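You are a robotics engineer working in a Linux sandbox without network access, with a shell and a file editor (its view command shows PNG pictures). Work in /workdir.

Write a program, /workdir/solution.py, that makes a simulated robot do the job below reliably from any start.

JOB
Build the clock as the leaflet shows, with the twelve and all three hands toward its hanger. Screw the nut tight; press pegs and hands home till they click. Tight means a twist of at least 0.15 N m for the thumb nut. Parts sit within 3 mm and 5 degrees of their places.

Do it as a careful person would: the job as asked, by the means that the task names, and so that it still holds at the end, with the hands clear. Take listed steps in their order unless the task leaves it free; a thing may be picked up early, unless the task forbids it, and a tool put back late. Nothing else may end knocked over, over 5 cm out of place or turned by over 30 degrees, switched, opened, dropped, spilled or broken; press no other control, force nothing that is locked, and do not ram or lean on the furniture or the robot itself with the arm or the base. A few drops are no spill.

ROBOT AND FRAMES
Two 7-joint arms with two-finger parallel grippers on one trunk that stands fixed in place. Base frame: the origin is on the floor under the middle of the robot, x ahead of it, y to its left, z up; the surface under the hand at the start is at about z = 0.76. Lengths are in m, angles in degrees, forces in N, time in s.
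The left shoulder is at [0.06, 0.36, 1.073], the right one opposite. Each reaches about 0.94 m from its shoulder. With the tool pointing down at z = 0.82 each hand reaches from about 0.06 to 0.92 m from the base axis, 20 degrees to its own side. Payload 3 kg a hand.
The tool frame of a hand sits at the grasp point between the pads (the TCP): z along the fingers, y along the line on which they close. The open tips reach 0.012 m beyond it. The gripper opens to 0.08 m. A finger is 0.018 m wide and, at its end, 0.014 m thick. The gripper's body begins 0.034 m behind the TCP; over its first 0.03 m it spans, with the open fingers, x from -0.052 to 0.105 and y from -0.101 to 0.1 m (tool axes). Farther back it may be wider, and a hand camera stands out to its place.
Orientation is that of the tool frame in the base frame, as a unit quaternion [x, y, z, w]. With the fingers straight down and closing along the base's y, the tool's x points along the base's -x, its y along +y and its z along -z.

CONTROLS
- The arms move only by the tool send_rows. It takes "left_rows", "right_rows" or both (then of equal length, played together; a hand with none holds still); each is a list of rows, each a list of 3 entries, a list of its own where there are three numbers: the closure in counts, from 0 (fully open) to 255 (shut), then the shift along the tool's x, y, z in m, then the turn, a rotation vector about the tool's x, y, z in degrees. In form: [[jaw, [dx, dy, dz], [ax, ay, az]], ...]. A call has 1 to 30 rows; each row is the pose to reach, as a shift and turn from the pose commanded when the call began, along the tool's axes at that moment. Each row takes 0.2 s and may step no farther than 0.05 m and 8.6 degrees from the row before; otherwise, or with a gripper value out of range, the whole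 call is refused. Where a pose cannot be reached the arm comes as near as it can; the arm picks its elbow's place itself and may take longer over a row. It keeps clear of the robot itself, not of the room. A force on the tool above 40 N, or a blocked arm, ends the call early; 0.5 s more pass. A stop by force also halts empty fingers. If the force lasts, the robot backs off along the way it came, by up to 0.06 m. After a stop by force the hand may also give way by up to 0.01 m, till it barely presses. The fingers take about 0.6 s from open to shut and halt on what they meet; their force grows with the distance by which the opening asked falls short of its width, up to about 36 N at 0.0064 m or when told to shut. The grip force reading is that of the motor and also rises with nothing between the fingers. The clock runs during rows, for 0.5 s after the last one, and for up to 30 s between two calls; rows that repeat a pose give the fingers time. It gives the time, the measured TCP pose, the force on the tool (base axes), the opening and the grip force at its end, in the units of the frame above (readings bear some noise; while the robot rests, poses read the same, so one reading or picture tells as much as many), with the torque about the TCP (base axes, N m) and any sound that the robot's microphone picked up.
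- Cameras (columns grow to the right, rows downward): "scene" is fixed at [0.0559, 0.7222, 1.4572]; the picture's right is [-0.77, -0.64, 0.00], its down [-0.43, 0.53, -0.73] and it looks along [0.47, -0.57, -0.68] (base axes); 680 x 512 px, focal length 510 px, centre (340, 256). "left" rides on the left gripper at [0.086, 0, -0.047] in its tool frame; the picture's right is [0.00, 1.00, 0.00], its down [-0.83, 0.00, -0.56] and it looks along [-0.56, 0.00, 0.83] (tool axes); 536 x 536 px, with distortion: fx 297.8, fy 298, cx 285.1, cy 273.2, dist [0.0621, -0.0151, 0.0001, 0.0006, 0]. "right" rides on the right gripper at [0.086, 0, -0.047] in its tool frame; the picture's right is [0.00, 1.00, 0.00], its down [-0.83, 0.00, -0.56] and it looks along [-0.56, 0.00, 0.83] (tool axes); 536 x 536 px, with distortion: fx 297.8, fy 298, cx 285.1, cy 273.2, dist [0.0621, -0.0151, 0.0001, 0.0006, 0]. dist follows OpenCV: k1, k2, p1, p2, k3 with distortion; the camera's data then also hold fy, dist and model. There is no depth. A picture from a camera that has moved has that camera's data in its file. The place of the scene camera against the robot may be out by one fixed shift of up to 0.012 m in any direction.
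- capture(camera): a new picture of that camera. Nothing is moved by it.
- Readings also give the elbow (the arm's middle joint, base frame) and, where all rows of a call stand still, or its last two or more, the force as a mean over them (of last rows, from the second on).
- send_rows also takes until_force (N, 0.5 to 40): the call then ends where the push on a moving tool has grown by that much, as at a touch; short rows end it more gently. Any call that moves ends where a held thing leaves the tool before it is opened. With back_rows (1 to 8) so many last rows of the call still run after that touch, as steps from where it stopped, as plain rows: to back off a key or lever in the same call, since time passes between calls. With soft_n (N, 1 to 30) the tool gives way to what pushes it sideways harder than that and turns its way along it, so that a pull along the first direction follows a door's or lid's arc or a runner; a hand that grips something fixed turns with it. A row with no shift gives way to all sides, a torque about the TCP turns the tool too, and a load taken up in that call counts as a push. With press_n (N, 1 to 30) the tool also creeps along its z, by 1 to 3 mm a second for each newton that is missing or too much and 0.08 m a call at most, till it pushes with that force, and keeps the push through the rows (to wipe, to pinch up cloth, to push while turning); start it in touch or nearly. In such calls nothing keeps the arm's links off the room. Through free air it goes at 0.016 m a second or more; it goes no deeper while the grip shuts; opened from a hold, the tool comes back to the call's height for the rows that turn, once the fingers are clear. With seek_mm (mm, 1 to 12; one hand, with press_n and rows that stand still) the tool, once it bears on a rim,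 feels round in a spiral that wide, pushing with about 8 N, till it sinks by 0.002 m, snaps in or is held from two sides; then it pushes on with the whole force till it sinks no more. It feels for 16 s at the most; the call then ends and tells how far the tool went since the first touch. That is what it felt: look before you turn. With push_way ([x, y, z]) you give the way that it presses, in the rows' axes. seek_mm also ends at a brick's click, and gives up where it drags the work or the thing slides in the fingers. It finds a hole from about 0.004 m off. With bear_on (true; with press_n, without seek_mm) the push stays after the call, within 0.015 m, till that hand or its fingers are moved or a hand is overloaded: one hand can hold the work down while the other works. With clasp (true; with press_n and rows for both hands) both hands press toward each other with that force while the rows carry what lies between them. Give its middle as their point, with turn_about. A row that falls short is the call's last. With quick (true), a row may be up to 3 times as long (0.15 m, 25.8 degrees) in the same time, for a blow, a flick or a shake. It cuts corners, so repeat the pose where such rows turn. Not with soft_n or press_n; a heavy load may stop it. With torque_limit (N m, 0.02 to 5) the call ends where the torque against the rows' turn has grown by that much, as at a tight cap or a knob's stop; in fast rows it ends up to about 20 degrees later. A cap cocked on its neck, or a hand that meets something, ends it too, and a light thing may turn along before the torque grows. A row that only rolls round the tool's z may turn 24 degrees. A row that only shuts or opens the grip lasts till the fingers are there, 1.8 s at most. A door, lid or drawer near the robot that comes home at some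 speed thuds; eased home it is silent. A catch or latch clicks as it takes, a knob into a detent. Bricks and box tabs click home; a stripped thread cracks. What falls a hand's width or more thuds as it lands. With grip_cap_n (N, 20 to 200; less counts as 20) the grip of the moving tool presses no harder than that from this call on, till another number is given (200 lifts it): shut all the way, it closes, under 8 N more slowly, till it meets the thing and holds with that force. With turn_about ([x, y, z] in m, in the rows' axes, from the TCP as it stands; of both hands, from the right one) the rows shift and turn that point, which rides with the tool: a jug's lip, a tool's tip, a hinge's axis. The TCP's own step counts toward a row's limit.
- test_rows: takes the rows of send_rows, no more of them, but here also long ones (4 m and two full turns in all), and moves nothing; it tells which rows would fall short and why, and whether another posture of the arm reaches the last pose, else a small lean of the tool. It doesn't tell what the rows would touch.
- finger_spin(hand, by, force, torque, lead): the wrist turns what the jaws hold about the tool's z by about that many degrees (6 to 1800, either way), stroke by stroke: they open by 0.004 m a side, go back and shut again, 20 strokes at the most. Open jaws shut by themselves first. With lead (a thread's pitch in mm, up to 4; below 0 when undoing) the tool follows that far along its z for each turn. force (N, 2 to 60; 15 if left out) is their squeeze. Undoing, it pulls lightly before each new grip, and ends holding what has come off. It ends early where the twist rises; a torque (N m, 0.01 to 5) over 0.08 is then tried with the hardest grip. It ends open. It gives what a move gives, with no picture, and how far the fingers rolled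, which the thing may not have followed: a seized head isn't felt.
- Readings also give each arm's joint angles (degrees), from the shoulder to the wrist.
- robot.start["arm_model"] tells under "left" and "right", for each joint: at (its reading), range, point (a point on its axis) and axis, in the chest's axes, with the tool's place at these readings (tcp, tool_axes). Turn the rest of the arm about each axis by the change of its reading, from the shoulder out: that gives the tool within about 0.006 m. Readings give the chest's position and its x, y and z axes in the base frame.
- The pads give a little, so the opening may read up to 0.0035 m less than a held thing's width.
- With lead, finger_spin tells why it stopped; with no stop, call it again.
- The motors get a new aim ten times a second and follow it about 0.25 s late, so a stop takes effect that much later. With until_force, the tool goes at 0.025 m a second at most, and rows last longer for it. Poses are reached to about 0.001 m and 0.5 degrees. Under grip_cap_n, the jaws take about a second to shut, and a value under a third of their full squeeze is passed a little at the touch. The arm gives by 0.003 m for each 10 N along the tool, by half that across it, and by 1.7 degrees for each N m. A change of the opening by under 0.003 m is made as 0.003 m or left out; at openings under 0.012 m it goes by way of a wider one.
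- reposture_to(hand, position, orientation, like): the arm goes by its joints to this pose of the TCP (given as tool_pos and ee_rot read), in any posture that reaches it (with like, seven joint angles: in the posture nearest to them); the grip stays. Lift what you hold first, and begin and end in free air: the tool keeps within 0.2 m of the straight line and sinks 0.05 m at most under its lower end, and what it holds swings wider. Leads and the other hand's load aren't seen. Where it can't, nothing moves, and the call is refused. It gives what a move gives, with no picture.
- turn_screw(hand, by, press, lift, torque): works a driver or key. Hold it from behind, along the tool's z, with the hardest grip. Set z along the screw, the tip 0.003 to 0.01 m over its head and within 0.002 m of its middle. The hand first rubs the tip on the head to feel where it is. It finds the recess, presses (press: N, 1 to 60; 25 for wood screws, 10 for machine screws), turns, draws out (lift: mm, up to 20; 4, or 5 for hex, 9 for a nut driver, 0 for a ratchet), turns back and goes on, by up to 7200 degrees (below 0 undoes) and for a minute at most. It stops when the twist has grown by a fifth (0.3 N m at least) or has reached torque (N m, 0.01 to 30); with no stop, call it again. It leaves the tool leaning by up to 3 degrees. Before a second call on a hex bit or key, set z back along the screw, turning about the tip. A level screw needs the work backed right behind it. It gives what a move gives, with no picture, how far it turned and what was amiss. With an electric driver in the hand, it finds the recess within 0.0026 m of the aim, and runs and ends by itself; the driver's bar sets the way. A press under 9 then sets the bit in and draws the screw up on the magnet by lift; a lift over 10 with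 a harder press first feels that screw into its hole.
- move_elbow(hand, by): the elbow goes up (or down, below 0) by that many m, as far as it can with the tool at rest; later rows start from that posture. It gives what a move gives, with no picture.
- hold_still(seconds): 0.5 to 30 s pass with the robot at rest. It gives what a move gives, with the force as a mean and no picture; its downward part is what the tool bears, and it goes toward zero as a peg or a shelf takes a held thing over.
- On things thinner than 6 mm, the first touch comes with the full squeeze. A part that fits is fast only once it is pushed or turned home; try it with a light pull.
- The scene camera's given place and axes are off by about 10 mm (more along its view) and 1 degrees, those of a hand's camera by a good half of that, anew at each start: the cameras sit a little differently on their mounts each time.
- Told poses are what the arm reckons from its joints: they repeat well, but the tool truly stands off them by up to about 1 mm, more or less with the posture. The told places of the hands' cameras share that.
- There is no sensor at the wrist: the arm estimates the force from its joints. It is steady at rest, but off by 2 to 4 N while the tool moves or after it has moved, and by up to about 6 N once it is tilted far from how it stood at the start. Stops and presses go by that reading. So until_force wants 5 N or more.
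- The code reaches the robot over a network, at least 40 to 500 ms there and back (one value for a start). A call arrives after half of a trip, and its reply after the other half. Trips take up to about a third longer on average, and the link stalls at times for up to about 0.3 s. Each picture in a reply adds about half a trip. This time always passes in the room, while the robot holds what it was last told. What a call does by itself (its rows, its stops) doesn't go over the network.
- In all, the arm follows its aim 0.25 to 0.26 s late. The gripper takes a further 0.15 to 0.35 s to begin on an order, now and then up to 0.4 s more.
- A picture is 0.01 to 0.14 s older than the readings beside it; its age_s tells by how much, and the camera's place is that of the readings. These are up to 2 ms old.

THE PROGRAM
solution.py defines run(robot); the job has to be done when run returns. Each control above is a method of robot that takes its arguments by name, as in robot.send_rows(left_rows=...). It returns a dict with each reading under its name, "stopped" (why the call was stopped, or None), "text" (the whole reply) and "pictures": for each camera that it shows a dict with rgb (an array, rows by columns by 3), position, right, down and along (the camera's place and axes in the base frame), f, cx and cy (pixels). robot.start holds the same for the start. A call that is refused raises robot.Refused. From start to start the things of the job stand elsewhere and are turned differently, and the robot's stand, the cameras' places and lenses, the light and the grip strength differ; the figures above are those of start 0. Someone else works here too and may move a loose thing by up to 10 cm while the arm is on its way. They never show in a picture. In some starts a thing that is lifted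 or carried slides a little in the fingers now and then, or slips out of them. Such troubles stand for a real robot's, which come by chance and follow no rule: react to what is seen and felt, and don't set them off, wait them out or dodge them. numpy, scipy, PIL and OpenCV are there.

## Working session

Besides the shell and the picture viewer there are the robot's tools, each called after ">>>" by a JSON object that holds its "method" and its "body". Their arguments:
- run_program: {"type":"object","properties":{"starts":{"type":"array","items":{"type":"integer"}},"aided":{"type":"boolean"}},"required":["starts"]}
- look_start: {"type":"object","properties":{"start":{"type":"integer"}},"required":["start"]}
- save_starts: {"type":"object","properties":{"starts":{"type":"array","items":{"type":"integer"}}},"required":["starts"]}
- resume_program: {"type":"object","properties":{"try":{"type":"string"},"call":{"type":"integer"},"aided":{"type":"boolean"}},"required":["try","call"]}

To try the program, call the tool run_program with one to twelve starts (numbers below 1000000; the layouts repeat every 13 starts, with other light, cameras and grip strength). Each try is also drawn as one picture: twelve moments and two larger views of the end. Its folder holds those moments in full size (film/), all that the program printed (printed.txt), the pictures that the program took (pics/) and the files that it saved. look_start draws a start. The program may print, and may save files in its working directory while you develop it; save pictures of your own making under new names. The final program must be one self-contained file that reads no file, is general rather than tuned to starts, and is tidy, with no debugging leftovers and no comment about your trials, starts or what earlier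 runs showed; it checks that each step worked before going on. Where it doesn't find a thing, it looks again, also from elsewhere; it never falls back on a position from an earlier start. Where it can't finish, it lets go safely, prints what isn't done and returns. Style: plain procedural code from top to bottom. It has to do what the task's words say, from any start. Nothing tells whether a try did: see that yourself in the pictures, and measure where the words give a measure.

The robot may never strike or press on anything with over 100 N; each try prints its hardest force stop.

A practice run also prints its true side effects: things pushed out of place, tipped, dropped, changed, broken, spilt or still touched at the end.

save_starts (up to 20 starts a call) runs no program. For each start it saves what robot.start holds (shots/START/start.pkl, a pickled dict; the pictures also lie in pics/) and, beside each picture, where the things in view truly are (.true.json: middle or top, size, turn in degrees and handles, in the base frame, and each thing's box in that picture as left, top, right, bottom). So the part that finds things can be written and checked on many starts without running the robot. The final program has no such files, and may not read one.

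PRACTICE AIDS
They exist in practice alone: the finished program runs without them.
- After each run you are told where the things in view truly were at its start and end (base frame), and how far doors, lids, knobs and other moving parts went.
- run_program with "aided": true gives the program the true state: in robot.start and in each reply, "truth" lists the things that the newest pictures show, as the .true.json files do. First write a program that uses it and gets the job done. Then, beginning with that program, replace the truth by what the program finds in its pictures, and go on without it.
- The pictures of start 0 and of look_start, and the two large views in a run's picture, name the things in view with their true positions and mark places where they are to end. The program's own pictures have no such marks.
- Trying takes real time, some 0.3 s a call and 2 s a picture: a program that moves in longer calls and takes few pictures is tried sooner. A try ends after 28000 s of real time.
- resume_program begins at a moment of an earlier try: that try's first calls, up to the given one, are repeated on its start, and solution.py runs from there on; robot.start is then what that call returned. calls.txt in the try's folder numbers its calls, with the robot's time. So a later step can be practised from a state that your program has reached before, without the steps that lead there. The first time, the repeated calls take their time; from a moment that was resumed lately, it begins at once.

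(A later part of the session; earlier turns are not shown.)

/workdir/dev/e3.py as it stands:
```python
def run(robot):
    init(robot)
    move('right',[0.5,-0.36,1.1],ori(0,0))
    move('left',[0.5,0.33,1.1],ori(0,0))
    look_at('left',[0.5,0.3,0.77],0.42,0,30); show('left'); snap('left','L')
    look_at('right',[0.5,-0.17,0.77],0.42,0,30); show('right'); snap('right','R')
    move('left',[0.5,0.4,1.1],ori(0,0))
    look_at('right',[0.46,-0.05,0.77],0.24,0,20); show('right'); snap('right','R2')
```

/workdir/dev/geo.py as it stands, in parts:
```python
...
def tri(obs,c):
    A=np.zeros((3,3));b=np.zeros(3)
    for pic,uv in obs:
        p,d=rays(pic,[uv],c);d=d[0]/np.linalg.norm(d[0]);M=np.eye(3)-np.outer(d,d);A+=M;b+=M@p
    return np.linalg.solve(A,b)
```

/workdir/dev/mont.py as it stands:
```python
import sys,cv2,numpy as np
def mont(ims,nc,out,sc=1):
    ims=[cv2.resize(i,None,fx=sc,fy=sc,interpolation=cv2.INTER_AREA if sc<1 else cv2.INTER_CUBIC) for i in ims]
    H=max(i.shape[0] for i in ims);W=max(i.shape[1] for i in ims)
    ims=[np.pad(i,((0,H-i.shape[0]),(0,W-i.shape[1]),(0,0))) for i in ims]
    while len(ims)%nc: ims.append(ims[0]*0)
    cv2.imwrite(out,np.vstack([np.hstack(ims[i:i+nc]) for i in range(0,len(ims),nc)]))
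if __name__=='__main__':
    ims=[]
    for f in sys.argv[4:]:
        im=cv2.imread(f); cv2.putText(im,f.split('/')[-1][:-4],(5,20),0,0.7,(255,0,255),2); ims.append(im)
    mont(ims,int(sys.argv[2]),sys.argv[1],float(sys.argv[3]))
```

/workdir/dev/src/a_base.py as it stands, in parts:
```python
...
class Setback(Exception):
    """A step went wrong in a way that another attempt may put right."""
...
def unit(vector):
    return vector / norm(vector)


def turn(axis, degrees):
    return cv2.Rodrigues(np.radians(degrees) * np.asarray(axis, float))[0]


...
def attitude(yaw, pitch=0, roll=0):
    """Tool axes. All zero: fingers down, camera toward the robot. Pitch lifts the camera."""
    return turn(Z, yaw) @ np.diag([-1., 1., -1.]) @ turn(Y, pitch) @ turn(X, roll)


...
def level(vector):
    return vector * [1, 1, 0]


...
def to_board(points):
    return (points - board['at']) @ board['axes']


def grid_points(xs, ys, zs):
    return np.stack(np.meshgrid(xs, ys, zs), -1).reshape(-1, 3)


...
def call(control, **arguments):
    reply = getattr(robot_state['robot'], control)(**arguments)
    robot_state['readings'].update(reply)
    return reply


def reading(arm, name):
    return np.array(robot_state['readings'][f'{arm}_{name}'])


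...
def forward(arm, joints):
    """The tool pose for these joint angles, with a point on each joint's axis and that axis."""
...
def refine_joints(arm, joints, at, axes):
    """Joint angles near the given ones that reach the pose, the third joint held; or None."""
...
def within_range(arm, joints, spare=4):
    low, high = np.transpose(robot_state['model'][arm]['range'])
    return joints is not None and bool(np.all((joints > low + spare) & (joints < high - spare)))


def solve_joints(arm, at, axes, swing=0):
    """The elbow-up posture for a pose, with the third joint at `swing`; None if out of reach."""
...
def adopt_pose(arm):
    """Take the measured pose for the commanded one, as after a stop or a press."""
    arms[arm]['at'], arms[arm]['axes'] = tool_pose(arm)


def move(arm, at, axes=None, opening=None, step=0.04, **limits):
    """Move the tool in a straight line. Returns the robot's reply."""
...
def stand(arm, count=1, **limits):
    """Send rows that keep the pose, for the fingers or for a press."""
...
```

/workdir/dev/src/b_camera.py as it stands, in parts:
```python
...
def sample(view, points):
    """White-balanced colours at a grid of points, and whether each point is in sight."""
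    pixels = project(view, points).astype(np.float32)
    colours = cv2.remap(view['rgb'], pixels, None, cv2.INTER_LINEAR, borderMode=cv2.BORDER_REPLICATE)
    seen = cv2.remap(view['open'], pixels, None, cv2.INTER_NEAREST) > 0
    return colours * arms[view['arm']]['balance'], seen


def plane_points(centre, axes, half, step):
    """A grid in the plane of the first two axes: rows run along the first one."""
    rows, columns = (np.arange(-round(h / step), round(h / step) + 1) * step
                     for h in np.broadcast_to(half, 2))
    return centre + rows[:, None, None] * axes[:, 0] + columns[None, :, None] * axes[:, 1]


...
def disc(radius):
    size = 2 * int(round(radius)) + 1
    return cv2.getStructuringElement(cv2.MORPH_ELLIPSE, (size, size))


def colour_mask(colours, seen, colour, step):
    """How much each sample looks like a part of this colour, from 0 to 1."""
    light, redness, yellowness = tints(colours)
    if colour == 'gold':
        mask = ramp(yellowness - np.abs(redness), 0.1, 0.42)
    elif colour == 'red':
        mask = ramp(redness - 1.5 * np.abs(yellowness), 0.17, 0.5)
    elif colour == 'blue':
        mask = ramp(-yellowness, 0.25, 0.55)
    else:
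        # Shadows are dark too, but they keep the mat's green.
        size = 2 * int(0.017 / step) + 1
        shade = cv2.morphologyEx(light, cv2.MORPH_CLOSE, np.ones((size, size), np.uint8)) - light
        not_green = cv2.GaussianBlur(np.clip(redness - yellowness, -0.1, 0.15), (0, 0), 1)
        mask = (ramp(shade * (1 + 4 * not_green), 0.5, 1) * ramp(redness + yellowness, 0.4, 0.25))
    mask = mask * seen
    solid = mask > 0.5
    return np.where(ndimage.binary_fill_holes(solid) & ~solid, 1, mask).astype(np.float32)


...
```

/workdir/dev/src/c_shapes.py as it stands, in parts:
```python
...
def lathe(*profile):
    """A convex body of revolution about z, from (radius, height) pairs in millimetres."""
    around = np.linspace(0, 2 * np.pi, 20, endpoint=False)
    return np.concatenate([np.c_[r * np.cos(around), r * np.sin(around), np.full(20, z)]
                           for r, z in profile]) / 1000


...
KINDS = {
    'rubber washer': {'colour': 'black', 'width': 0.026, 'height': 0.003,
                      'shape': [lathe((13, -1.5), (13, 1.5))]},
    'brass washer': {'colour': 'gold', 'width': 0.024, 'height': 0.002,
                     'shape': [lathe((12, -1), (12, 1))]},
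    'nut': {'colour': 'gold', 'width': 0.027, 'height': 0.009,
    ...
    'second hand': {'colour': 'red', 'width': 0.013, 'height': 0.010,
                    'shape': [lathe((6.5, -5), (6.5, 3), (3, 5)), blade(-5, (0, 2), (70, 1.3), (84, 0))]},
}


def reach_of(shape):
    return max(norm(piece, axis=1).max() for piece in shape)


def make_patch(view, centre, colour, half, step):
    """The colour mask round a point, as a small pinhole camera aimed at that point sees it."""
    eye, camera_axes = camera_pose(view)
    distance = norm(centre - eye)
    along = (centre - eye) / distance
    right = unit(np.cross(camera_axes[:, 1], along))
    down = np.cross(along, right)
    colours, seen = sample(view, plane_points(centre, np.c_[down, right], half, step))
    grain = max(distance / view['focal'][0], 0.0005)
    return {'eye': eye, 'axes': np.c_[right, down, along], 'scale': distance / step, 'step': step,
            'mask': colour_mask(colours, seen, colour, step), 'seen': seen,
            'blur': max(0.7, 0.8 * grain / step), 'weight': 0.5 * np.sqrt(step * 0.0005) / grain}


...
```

View /tmp/m.png

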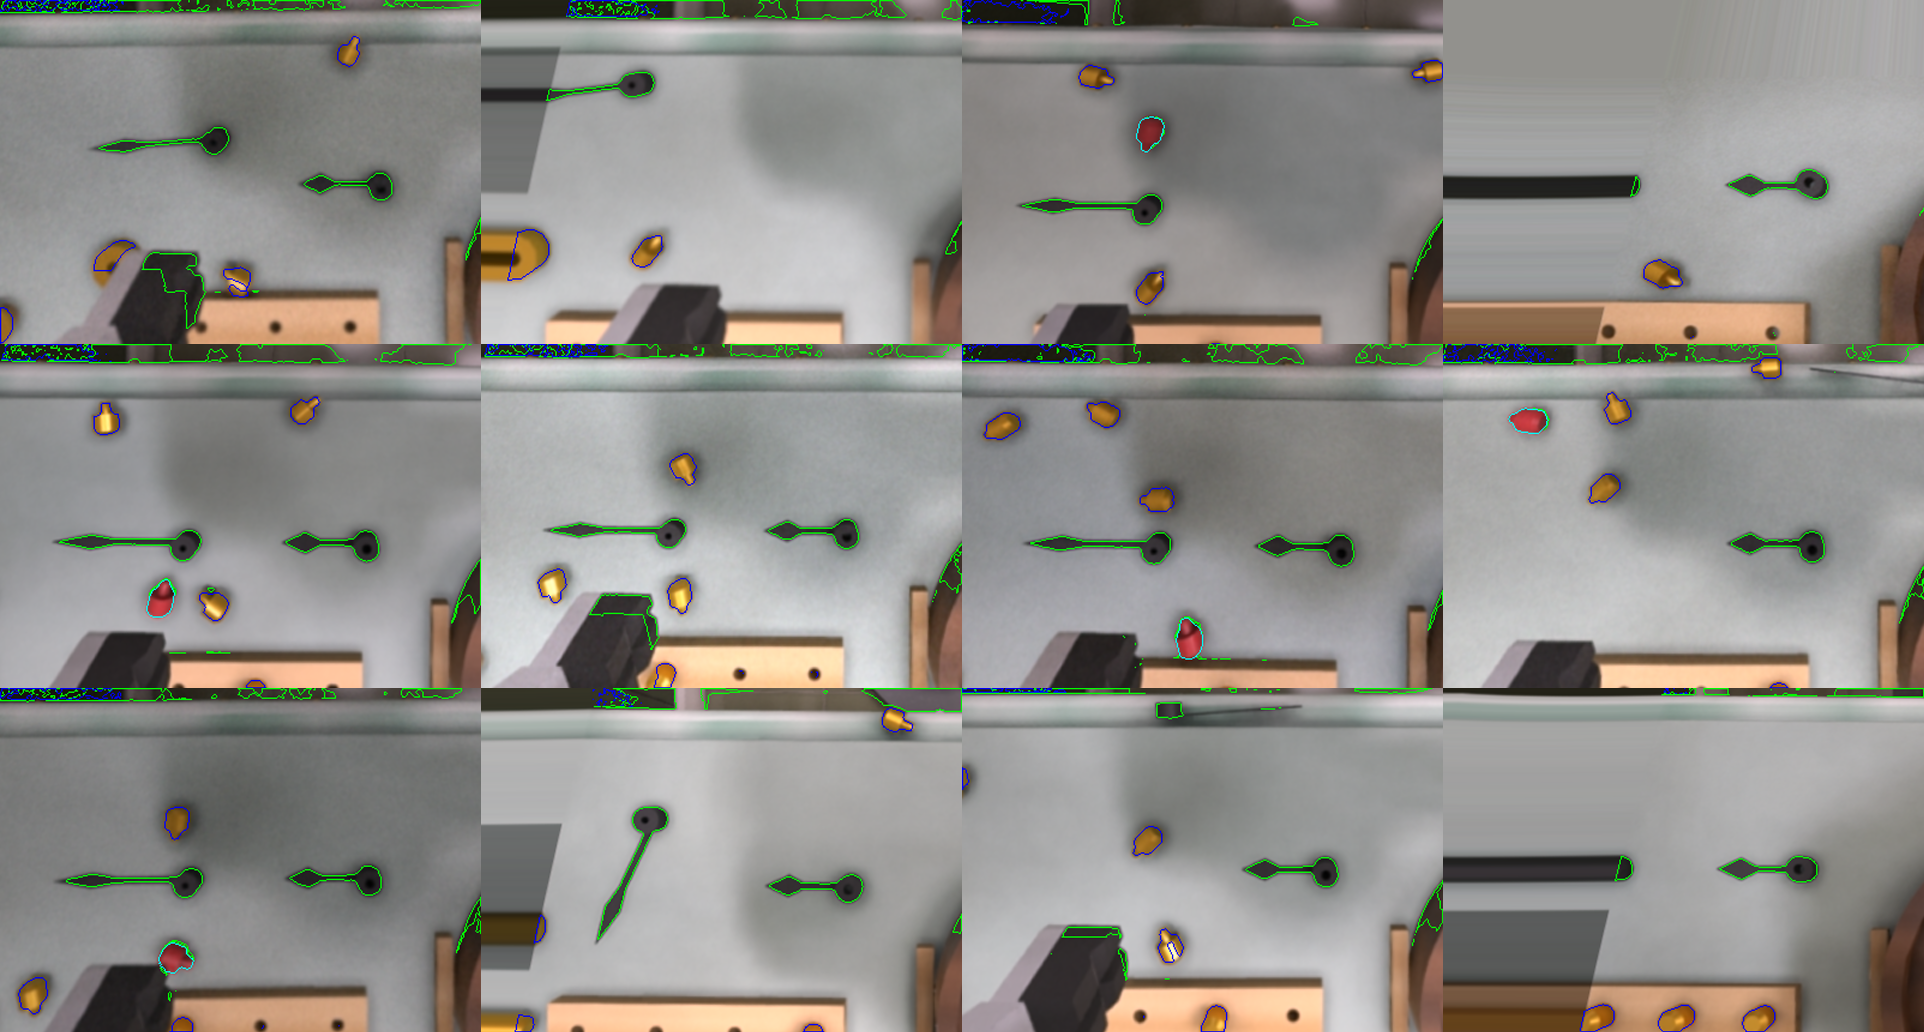

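```bash
cd /workdir/dev/src; python - <<'E'
s=open('b_camera.py').read()
s=s.replace('''    mask = mask * seen
    solid = mask > 0.5
    return np.where(ndimage.binary_fill_holes(solid) & ~solid, 1, mask).astype(np.float32)
''','''    mask = (mask * seen).astype(np.float32)
    if colour != 'black':
        # A glint has no colour, but lies between coloured sides.
        bridged = cv2.morphologyEx(mask, cv2.MORPH_CLOSE, disc(0.0025 / step))
        mask = np.where(colours.max(-1) > 215, bridged, mask)
    return mask


def fill_holes(mask):
    solid = mask > 0.5
    return np.where(ndimage.binary_erosion(ndimage.binary_fill_holes(solid), iterations=2), 1, mask)
''')
open('b_camera.py','w').write(s)
s=open('c_shapes.py').read()
s=s.replace('''    colours, seen = sample(view, plane_points(centre, np.c_[down, right], half, step))
''','''    points = plane_points(centre, np.c_[down, right], half, step)
    colours, seen = sample(view, points)
    mask = fill_holes(colour_mask(colours, seen, colour, step))
    seen &= ~hidden(eye, points, centre, colour)
''').replace("'mask': colour_mask(colours, seen, colour, step), 'seen': seen,","'mask': mask * seen, 'seen': seen,")
s=s.replace('''(84, 0))]},
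}''','''(84, 0))]},
    'dial': {'colour': 'blue', 'width': 0.042, 'height': 0.010,
             'shape': [lathe((21, -5), (21, 5)), lathe((95, -13), (95, -5))]},
}
POINTERS = ('hour hand', 'minute hand', 'second hand')
STEM_LENGTH, STEM_WIDTH = 0.007, 0.006''')
open('c_shapes.py','w').write(s)
E
cat > d_room.py <<'E'


# ---------------------------------------------------------------- what stands in the way

# Heights over the mat, and outlines in the board frame as (x, y, half length, half width, radius).
TABLE_TOP, TRAY_TOP, POST_TOP, CASE_RIM, DIAL_FACE = -0.009, 0.010, 0.009, 0.029, 0.037
MOVEMENT_TOP, DIAL_HUB_TOP, THREAD_TOP, SHAFT_TOP = 0.026, 0.047, 0.059, 0.083
TABLE_EDGE, MAT_EDGE = -0.228, -0.21
TABLE = (TABLE_EDGE + 1, 0, 1, 2, 0)
MAT = (MAT_EDGE + 0.165, 0.225, 0.165, 0.42, 0)
TRAY = (0, 0, 0.0625, 0.085, 0)
POSTS = ((0.015, -0.145), (-0.045, -0.145))
WALL = (0, -1.49, 2, 1, 0)
SHELF = (0.77, 0, 0.5, 2, 0)        # the back of the table, where tall things stand
DIAL_RADIUS, HOLE_RING = 0.095, 0.072
TRAY_HOLES = grid_points([-0.044, 0, 0.044], [-0.066, -0.022, 0.022, 0.066], [0])
DIAL_HOLES = np.array([turn(Z, -30 * hour) @ X * HOLE_RING for hour in range(12)])


def post(point, radius, top, margin):
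    """An upright cylinder round a point, as a solid: outline, top and the room to leave it."""
    return (*to_board(point)[:2], 0, 0, radius, top, margin)


def height_of(point):
    return to_board(point)[..., 2]


def supports():
    """The solids on which a part can lie."""
    solids = [(*TABLE, TABLE_TOP, 0.0008), (*MAT, 0, 0.0008), (*TRAY, TRAY_TOP, 0.0012)]
    if 'face' in board:
        solids.append(post(board['face'], DIAL_RADIUS, DIAL_FACE, 0.0008))
    for part in parts:
        if part['kind'] == 'dial':
            solids.append(post(part['at'], DIAL_RADIUS, height_of(part['at']) - 0.005, 0.0012))
    return solids


def part_solids(part, with_body=True):
    kind, at, axes = KINDS[part['kind']], part['at'], part['axes']
    upright = abs(axes[2, 2]) > 0.8
    solids = []
    if with_body:
        radius = kind['width'] / 2 + (0 if upright else 0.0015)
        top = height_of(at) + (kind['height'] if upright else kind['width']) / 2
        solids.append(post(at, radius, top, 0.001))
        if 'peg' in part['kind']:
            stem = at - 0.0105 * axes[:, 2]
            solids.append(post(stem, 0.004, height_of(stem) + 0.003, 0.001))
    if part['kind'] in POINTERS:
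        for distance in np.arange(0.012, reach_of(kind['shape']), 0.007):
            spot = at + axes @ [distance, 0, 0.0005 - kind['height'] / 2]
            solids.append(post(spot, 0.004, height_of(spot) + (0.0005 if upright else 0.004), 0.0008))
    return solids


def obstacles(target=None):
    """All solids on the board but for the body of the part that is to be gripped."""
    shaft = board['shaft']
    solids = supports() + [(*spot, 0, 0, 0.006, POST_TOP + 0.008, 0.001) for spot in POSTS]
    solids += [post(shaft, 0.092, CASE_RIM, 0.003), post(shaft, 0.012, SHAFT_TOP, 0.005)]
    x, y, _ = to_board(shaft)
    for dx, dy in ((0.097, 0), (-0.097, 0), (0, 0.097), (0, -0.097)):
        solids.append((x + dx, y + dy, 0.006 if dx else 0.03, 0.006 if dy else 0.03, 0, 0.012, 0.002))
    solids.append(post(shaft + 0.11 * board['hanger'], 0.018, 0.012, 0.001))
    if 'face' in board:
        solids.append(post(shaft, 0.021, THREAD_TOP, 0.002))
        solids += [post(hole_at(hour), 0.007, DIAL_FACE + 0.012, 0.0015) for hour in board['pegs']]
    for part in parts:
        solids += part_solids(part, part is not target)
    return np.array(solids)


def hole_at(hour):
    return board['face'] + turn(Z, board['twelve']) @ DIAL_HOLES[hour % 12]


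def outline_distance(local, solids):
    """For each point of the board frame and each solid, the level distance from its outline."""
    solids = np.asarray(solids)
    beyond = np.abs(local[..., None, :2] - solids[:, :2]) - solids[:, 2:4]
    return norm(np.maximum(beyond, 0), axis=-1) + np.minimum(beyond.max(-1), 0) - solids[:, 4]


def clearances(points, solids):
    """For each solid, the room that is left between it and the nearest of the points."""
    local = to_board(points)
    gaps = np.maximum(outline_distance(local, solids), local[:, 2:] - solids[:, 5])
    return gaps.min(0) - solids[:, 6]


def room_to_furniture(points, radii=0):
    """The least distance from the wall, the back of the table and the leaflet's sloping stand."""
    local = to_board(points)
    x, y, z = local.T
    wall, shelf = outline_distance(local, [WALL, SHELF]).T
    leaflet = np.max([0.085 - y, 0.81 * (0.15 - x) + 0.58 * (z - TABLE_TOP), z - 0.27], axis=0)
    return np.min(np.min([wall - 0.02, np.maximum(shelf, z - 0.3), leaflet], axis=0) - radii)


def ground_height(point):
    solids = np.array(supports())
    under = outline_distance(to_board(point), solids) < 0
    return solids[under, 5].max(initial=TABLE_TOP)


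def rays_to_height(eye, points, height):
    """Where the lines of sight through these points come down to a height over the mat."""
    drop = np.maximum(height_of(eye) - height_of(points), 1e-6)
    return eye + (points - eye) * ((height_of(eye) - height) / drop)[..., None]


def hidden(eye, points, centre, colour):
    """Which lines of sight tell nothing about a part at `centre`."""
    screens = [post(board['shaft'], 0.093, CASE_RIM, 0)] + supports()[2:]
    blocked = np.zeros(points.shape[:-1], bool)
    for solid in screens:
        if solid[5] > height_of(centre) and outline_distance(to_board(centre), [solid])[0] > -0.003:
            on_top = to_board(rays_to_height(eye, points, solid[5]))
            blocked |= outline_distance(on_top, [solid])[..., 0] < 0
    if colour == 'black':
        blocked |= to_board(rays_to_height(eye, points, TABLE_TOP))[..., 0] < TABLE_EDGE - 0.004
    return blocked


def gripper_points(opening):
    """Points all over the gripper, in the tool frame."""
    inner = opening / 2
    finger = np.r_[grid_points(np.linspace(-0.009, 0.009, 5), inner + np.linspace(0, 0.014, 4), [0.012]),
                   grid_points([-0.009, 0, 0.009], [inner, inner + 0.015], [0.004, -0.004]),
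                   grid_points([-0.011, 0, 0.011], [inner + 0.012, inner + 0.022], [-0.016]),
                   grid_points([-0.012, 0, 0.012], [inner + 0.03], [-0.028])]
    return np.r_[finger, finger * [1, -1, 1],
                 grid_points(np.linspace(-0.032, 0.032, 5), np.linspace(-0.101, 0.101, 13), [-0.034]),
                 grid_points([-0.032, 0.032], [-0.101, 0.101], [-0.09]),
                 grid_points([-0.052], np.linspace(-0.04, 0.04, 5), [-0.06, -0.095]),
                 grid_points([0.07, 0.088, 0.105], [-0.016, 0, 0.016], [-0.03])]


def carried_points(arm):
    """Points on the gripper as it stands and on its load, in the tool frame."""
    points = gripper_points(max(float(reading(arm, 'finger_gap')), 0.02))
    load = arms[arm]['load']
    if load:
        outline = np.concatenate(KINDS[load['kind']]['shape'])
        points = np.r_[points, outline @ load['axes'].T + load['at']]
    return points


def arm_balls(arm, joints):
    """Middles and radii of balls that fill the arm from the shoulder to the fingers."""
    at, axes, points, _ = forward(arm, joints)
    flange = at - 0.2 * axes[:, 2]
    links = np.r_[np.linspace(points[0], points[2], 4), np.linspace(points[3], points[4], 6), [flange]]
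    hand = np.array([[0, 0, -0.13], [0, -0.065, -0.07], [0, 0, -0.07], [0, 0.065, -0.07],
                     [0.086, 0, -0.047], [0, 0, -0.01]])
    return (np.r_[links, hand @ axes.T + at],
            np.r_[[0.08] * 6, [0.07] * 5, 0.055, 0.045, 0.05, 0.045, 0.025, 0.03])


def room_for_links(arm, joints):
    middles, radii = arm_balls(arm, joints)
    return room_to_furniture(middles[:12], radii[:12]) if 'at' in board else 1


def room_between(arm, joints, other_joints):
    (mine, my_radii), (its, its_radii) = arm_balls(arm, joints), arm_balls(OTHER[arm], other_joints)
    return np.min(norm(mine[:, None] - its, axis=2) - my_radii[:, None] - its_radii)


# ---------------------------------------------------------------- long moves

def posture_for(arm, at, axes, swings=(0, -25, 25)):
    """A posture for the pose that keeps the arm's links off the furniture, or None."""
    for swing in swings:
        joints = solve_joints(arm, at, axes, swing)
        if joints is not None and room_for_links(arm, joints) > 0:
            return joints
    return None


def joint_path(stops):
    path = [stops[0]]
    for start, end in zip(stops, stops[1:]):
        path += list(np.linspace(start, end, 3 + int(np.abs(end - start).max() / 5))[1:])
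    return path


def keeps_room(rooms, wanted):
    """Whether a path has the wanted room all along, or about as much as its ends have."""
    return min(rooms) > min(wanted, rooms[0] - 0.002, rooms[-1] - 0.002)


def clear_of_things(arm, path):
    points = carried_points(arm)
    solids = obstacles() if 'at' in board else None
    rooms = []
    for joints in path:
        at, axes, _, _ = forward(arm, joints)
        placed = points @ axes.T + at
        if solids is None:
            rooms.append(placed[:, 2].min() - 0.95)
        else:
            rooms.append(min(clearances(placed, solids).min(), room_to_furniture(placed),
                             room_for_links(arm, joints)))
    return keeps_room(rooms, 0.018)


def clear_of_arm(arm, path, other_joints):
    rooms = [room_between(arm, joints, other_joints) for joints in path]
    return min(rooms) > min(0.03, rooms[0] - 0.002)


def routes(arm, goal):
    """Lists of postures that lead to the goal clear of all things, the shortest first."""
    start = reading(arm, 'joint angles')

    def raised(joints, rise):
        at, axes, _, _ = forward(arm, joints)
        inward = -0.4 * rise * unit(level(at - forward(arm, joints)[2][0])) * (joints[3] < 100)
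        return refine_joints(arm, joints, at + rise * Z + inward, axes)

    options = [[]]
    for rise in (0.05, 0.12, 0.25):
        above_start, above_goal = raised(start, rise), raised(goal, rise)
        options += [[above_goal], [above_start], [above_start, above_goal]]
    for stops in options:
        if all(within_range(arm, stop, 1) for stop in stops):
            path = joint_path([start, *stops, goal])
            if clear_of_things(arm, path):
                yield [*stops, goal], path


def check_load(arm, reply):
    """Raise a setback if the part has left the fingers."""
    load = arms[arm]['load']
    if load and ('left the tool' in (reply['stopped'] or '')
                 or reading(arm, 'finger_gap') < min(load['width'] - 0.0035, 0.7 * load['width'])):
        arms[arm]['load'] = None
        raise Setback(f'the {load["kind"]} slipped out of the fingers')


def follow(arm, stops):
    for joints in stops:
        at, axes, _, _ = forward(arm, joints)
        try:
            reply = call('reposture_to', hand=arm, position=at.tolist(), like=joints.tolist(),
                         orientation=Rotation.from_matrix(axes).as_quat().tolist())
        except robot_state['robot'].Refused as refusal:
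            raise Setback(f'the {arm} arm cannot go there: {refusal}') from None
        adopt_pose(arm)
        arms[arm]['aim'] = arms[arm]['axes']
        check_load(arm, reply)
        if reply['stopped']:
            raise Setback(f'the {arm} arm was stopped: {reply["stopped"]}')


def rest_postures(arm):
    spots = ([0.42, 0.36, 1.06], [0.42, 0.44, 1.2], [0.38, 0.46, 1.42])
    return [solve_joints(arm, spot * np.array([1, SIDE[arm], 1]), attitude(0)) for spot in spots]


def step_aside(arm, goal):
    """Move an arm to a resting posture, if there is a way past the other one."""
    for stops, path in routes(arm, goal):
        if clear_of_arm(arm, path, reading(OTHER[arm], 'joint angles')):
            follow(arm, stops)
            return True
    return False


def travel(arm, joints, axes):
    """Go through free air to a posture with these tool axes; the other arm makes room."""
    other = OTHER[arm]
    for stops, path in routes(arm, joints):
        if clear_of_arm(arm, path, reading(other, 'joint angles')) or any(
                clear_of_arm(arm, path, rest) and step_aside(other, rest) for rest in rest_postures(other)):
            follow(arm, stops)
            arms[arm]['aim'] = axes
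            return
    raise Setback(f'there is no free way for the {arm} arm')


def carry(arm, at, **limits):
    """A straight move that must end with the load still in the fingers."""
    reply = move(arm, at, **limits)
    check_load(arm, reply)
    return reply
E
cat > /tmp/z.py <<'E'
import sys; sys.path.insert(0,'/workdir/dev')
from geo import *
from mont import mont
cl=np.load('/tmp/c_left.npy'); cr=np.load('/tmp/c_right.npy')
p=load('runs/002_start0/case_top.pkl'); print(p['position'],p['tcp'])
ims=[cv2.resize(p['rgb'][...,::-1],None,fx=1.2,fy=1.2)]
for i in (0,1):
    p=load(f'runs/003_start0/shaft{i}.pkl'); print(p['position'],p['tcp']); ims.append(cv2.resize(p['rgb'][...,::-1],None,fx=1.2,fy=1.2))
mont(ims,3,'/tmp/m.png')
E
cd /workdir; python /tmp/z.py; grep -n "shaft" dev/e3.py dev/e2.py | head
```

```text
[0.3654 0.0606 1.0913] [0.43   0.0607 1.0166]
[0.4297 0.2044 0.9543] [0.4303 0.111  0.922 ]
[0.4297 0.2252 0.9302] [0.4304 0.1281 0.9173]
dev/e2.py:17:                look_at(h,[0.43,0.1,0.845],dist,yaw,pitch); show(h); snap(h,f'shaft{k}')
```

View /tmp/m.png

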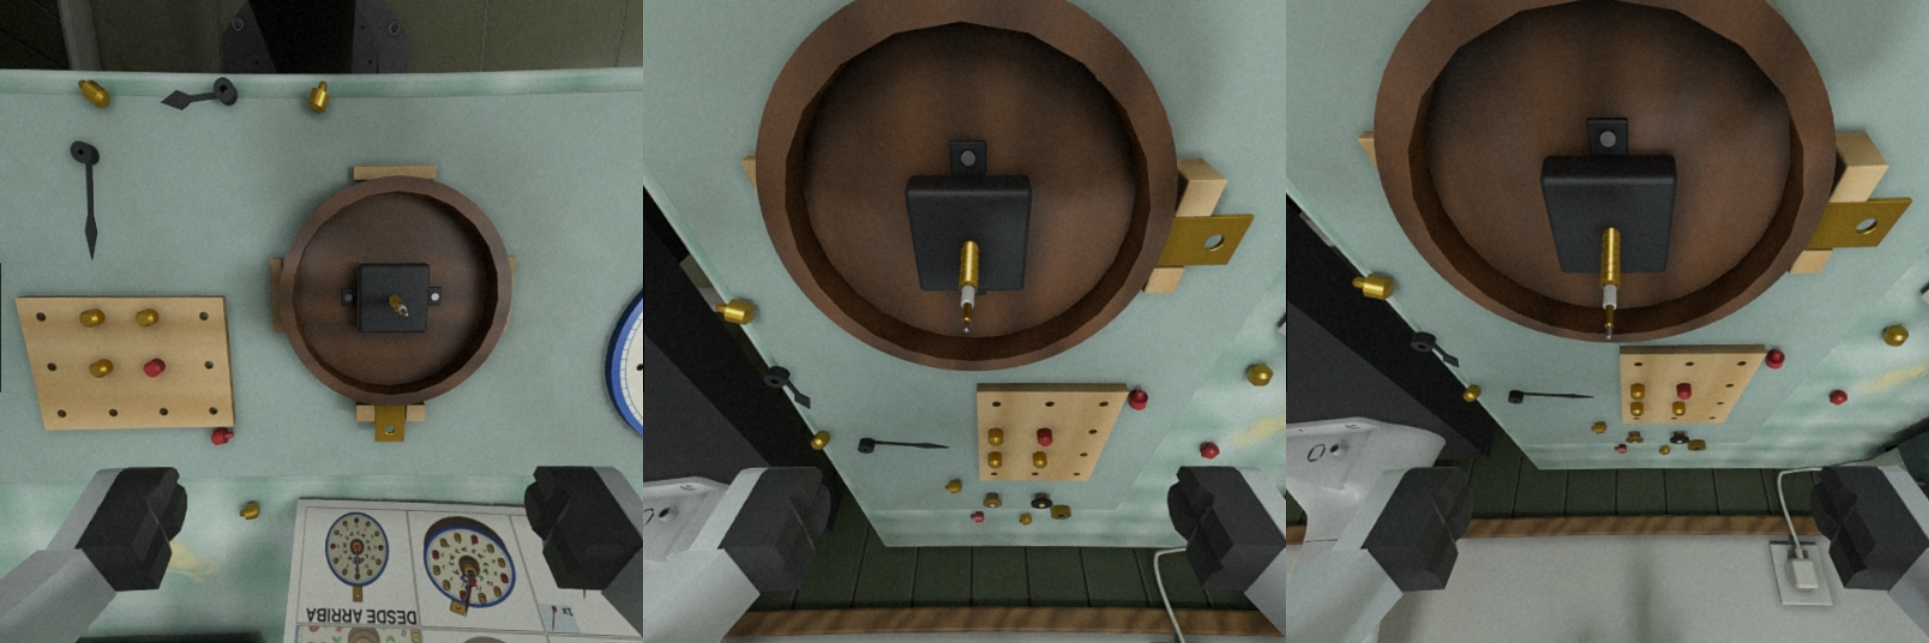

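```bash
cd /workdir; cat > /tmp/z.py <<'E'
import sys; sys.path.insert(0,'/workdir/dev')
from geo import *
np.set_printoptions(suppress=True,precision=4)
cl=np.load('/tmp/c_left.npy')
a=load('runs/002_start0/case_top.pkl'); b=load('runs/003_start0/shaft0.pkl'); c=load('runs/003_start0/shaft1.pkl')
def T(pa,pb,pc): return tri([(a,np.array(pa)/1.2),(b,(np.array(pb)-[643,0])/1.2),(c,(np.array(pc)-[1286,0])/1.2)],cl)-[0.42,0.1,0.769]
print('hole',T((390,429),(1214,241),(1868,226)))
print('hanger corner +y',T((405,441),(1253,215),(1911,198)))
print('hanger corner -y',T((375,441),(1236,264),(1885,249)))
print('chock top corner',T((424,421),(1227,177),(1887,166)))
print('chock top inner',T((424,405),(1190,177),(1846,166)))
print('tip',T((405,313),(966,331),(1608,338)))
E
python /tmp/z.py
```

```text
hole [0.1156 0.0002 0.0256]
hanger corner +y [0.1266 0.0134 0.0252]
hanger corner -y [ 0.129  -0.0122  0.027 ]
chock top corner [0.1072 0.0296 0.0256]
chock top inner [0.0928 0.0293 0.0243]
tip [-0.0006 -0.0009  0.0833]
```

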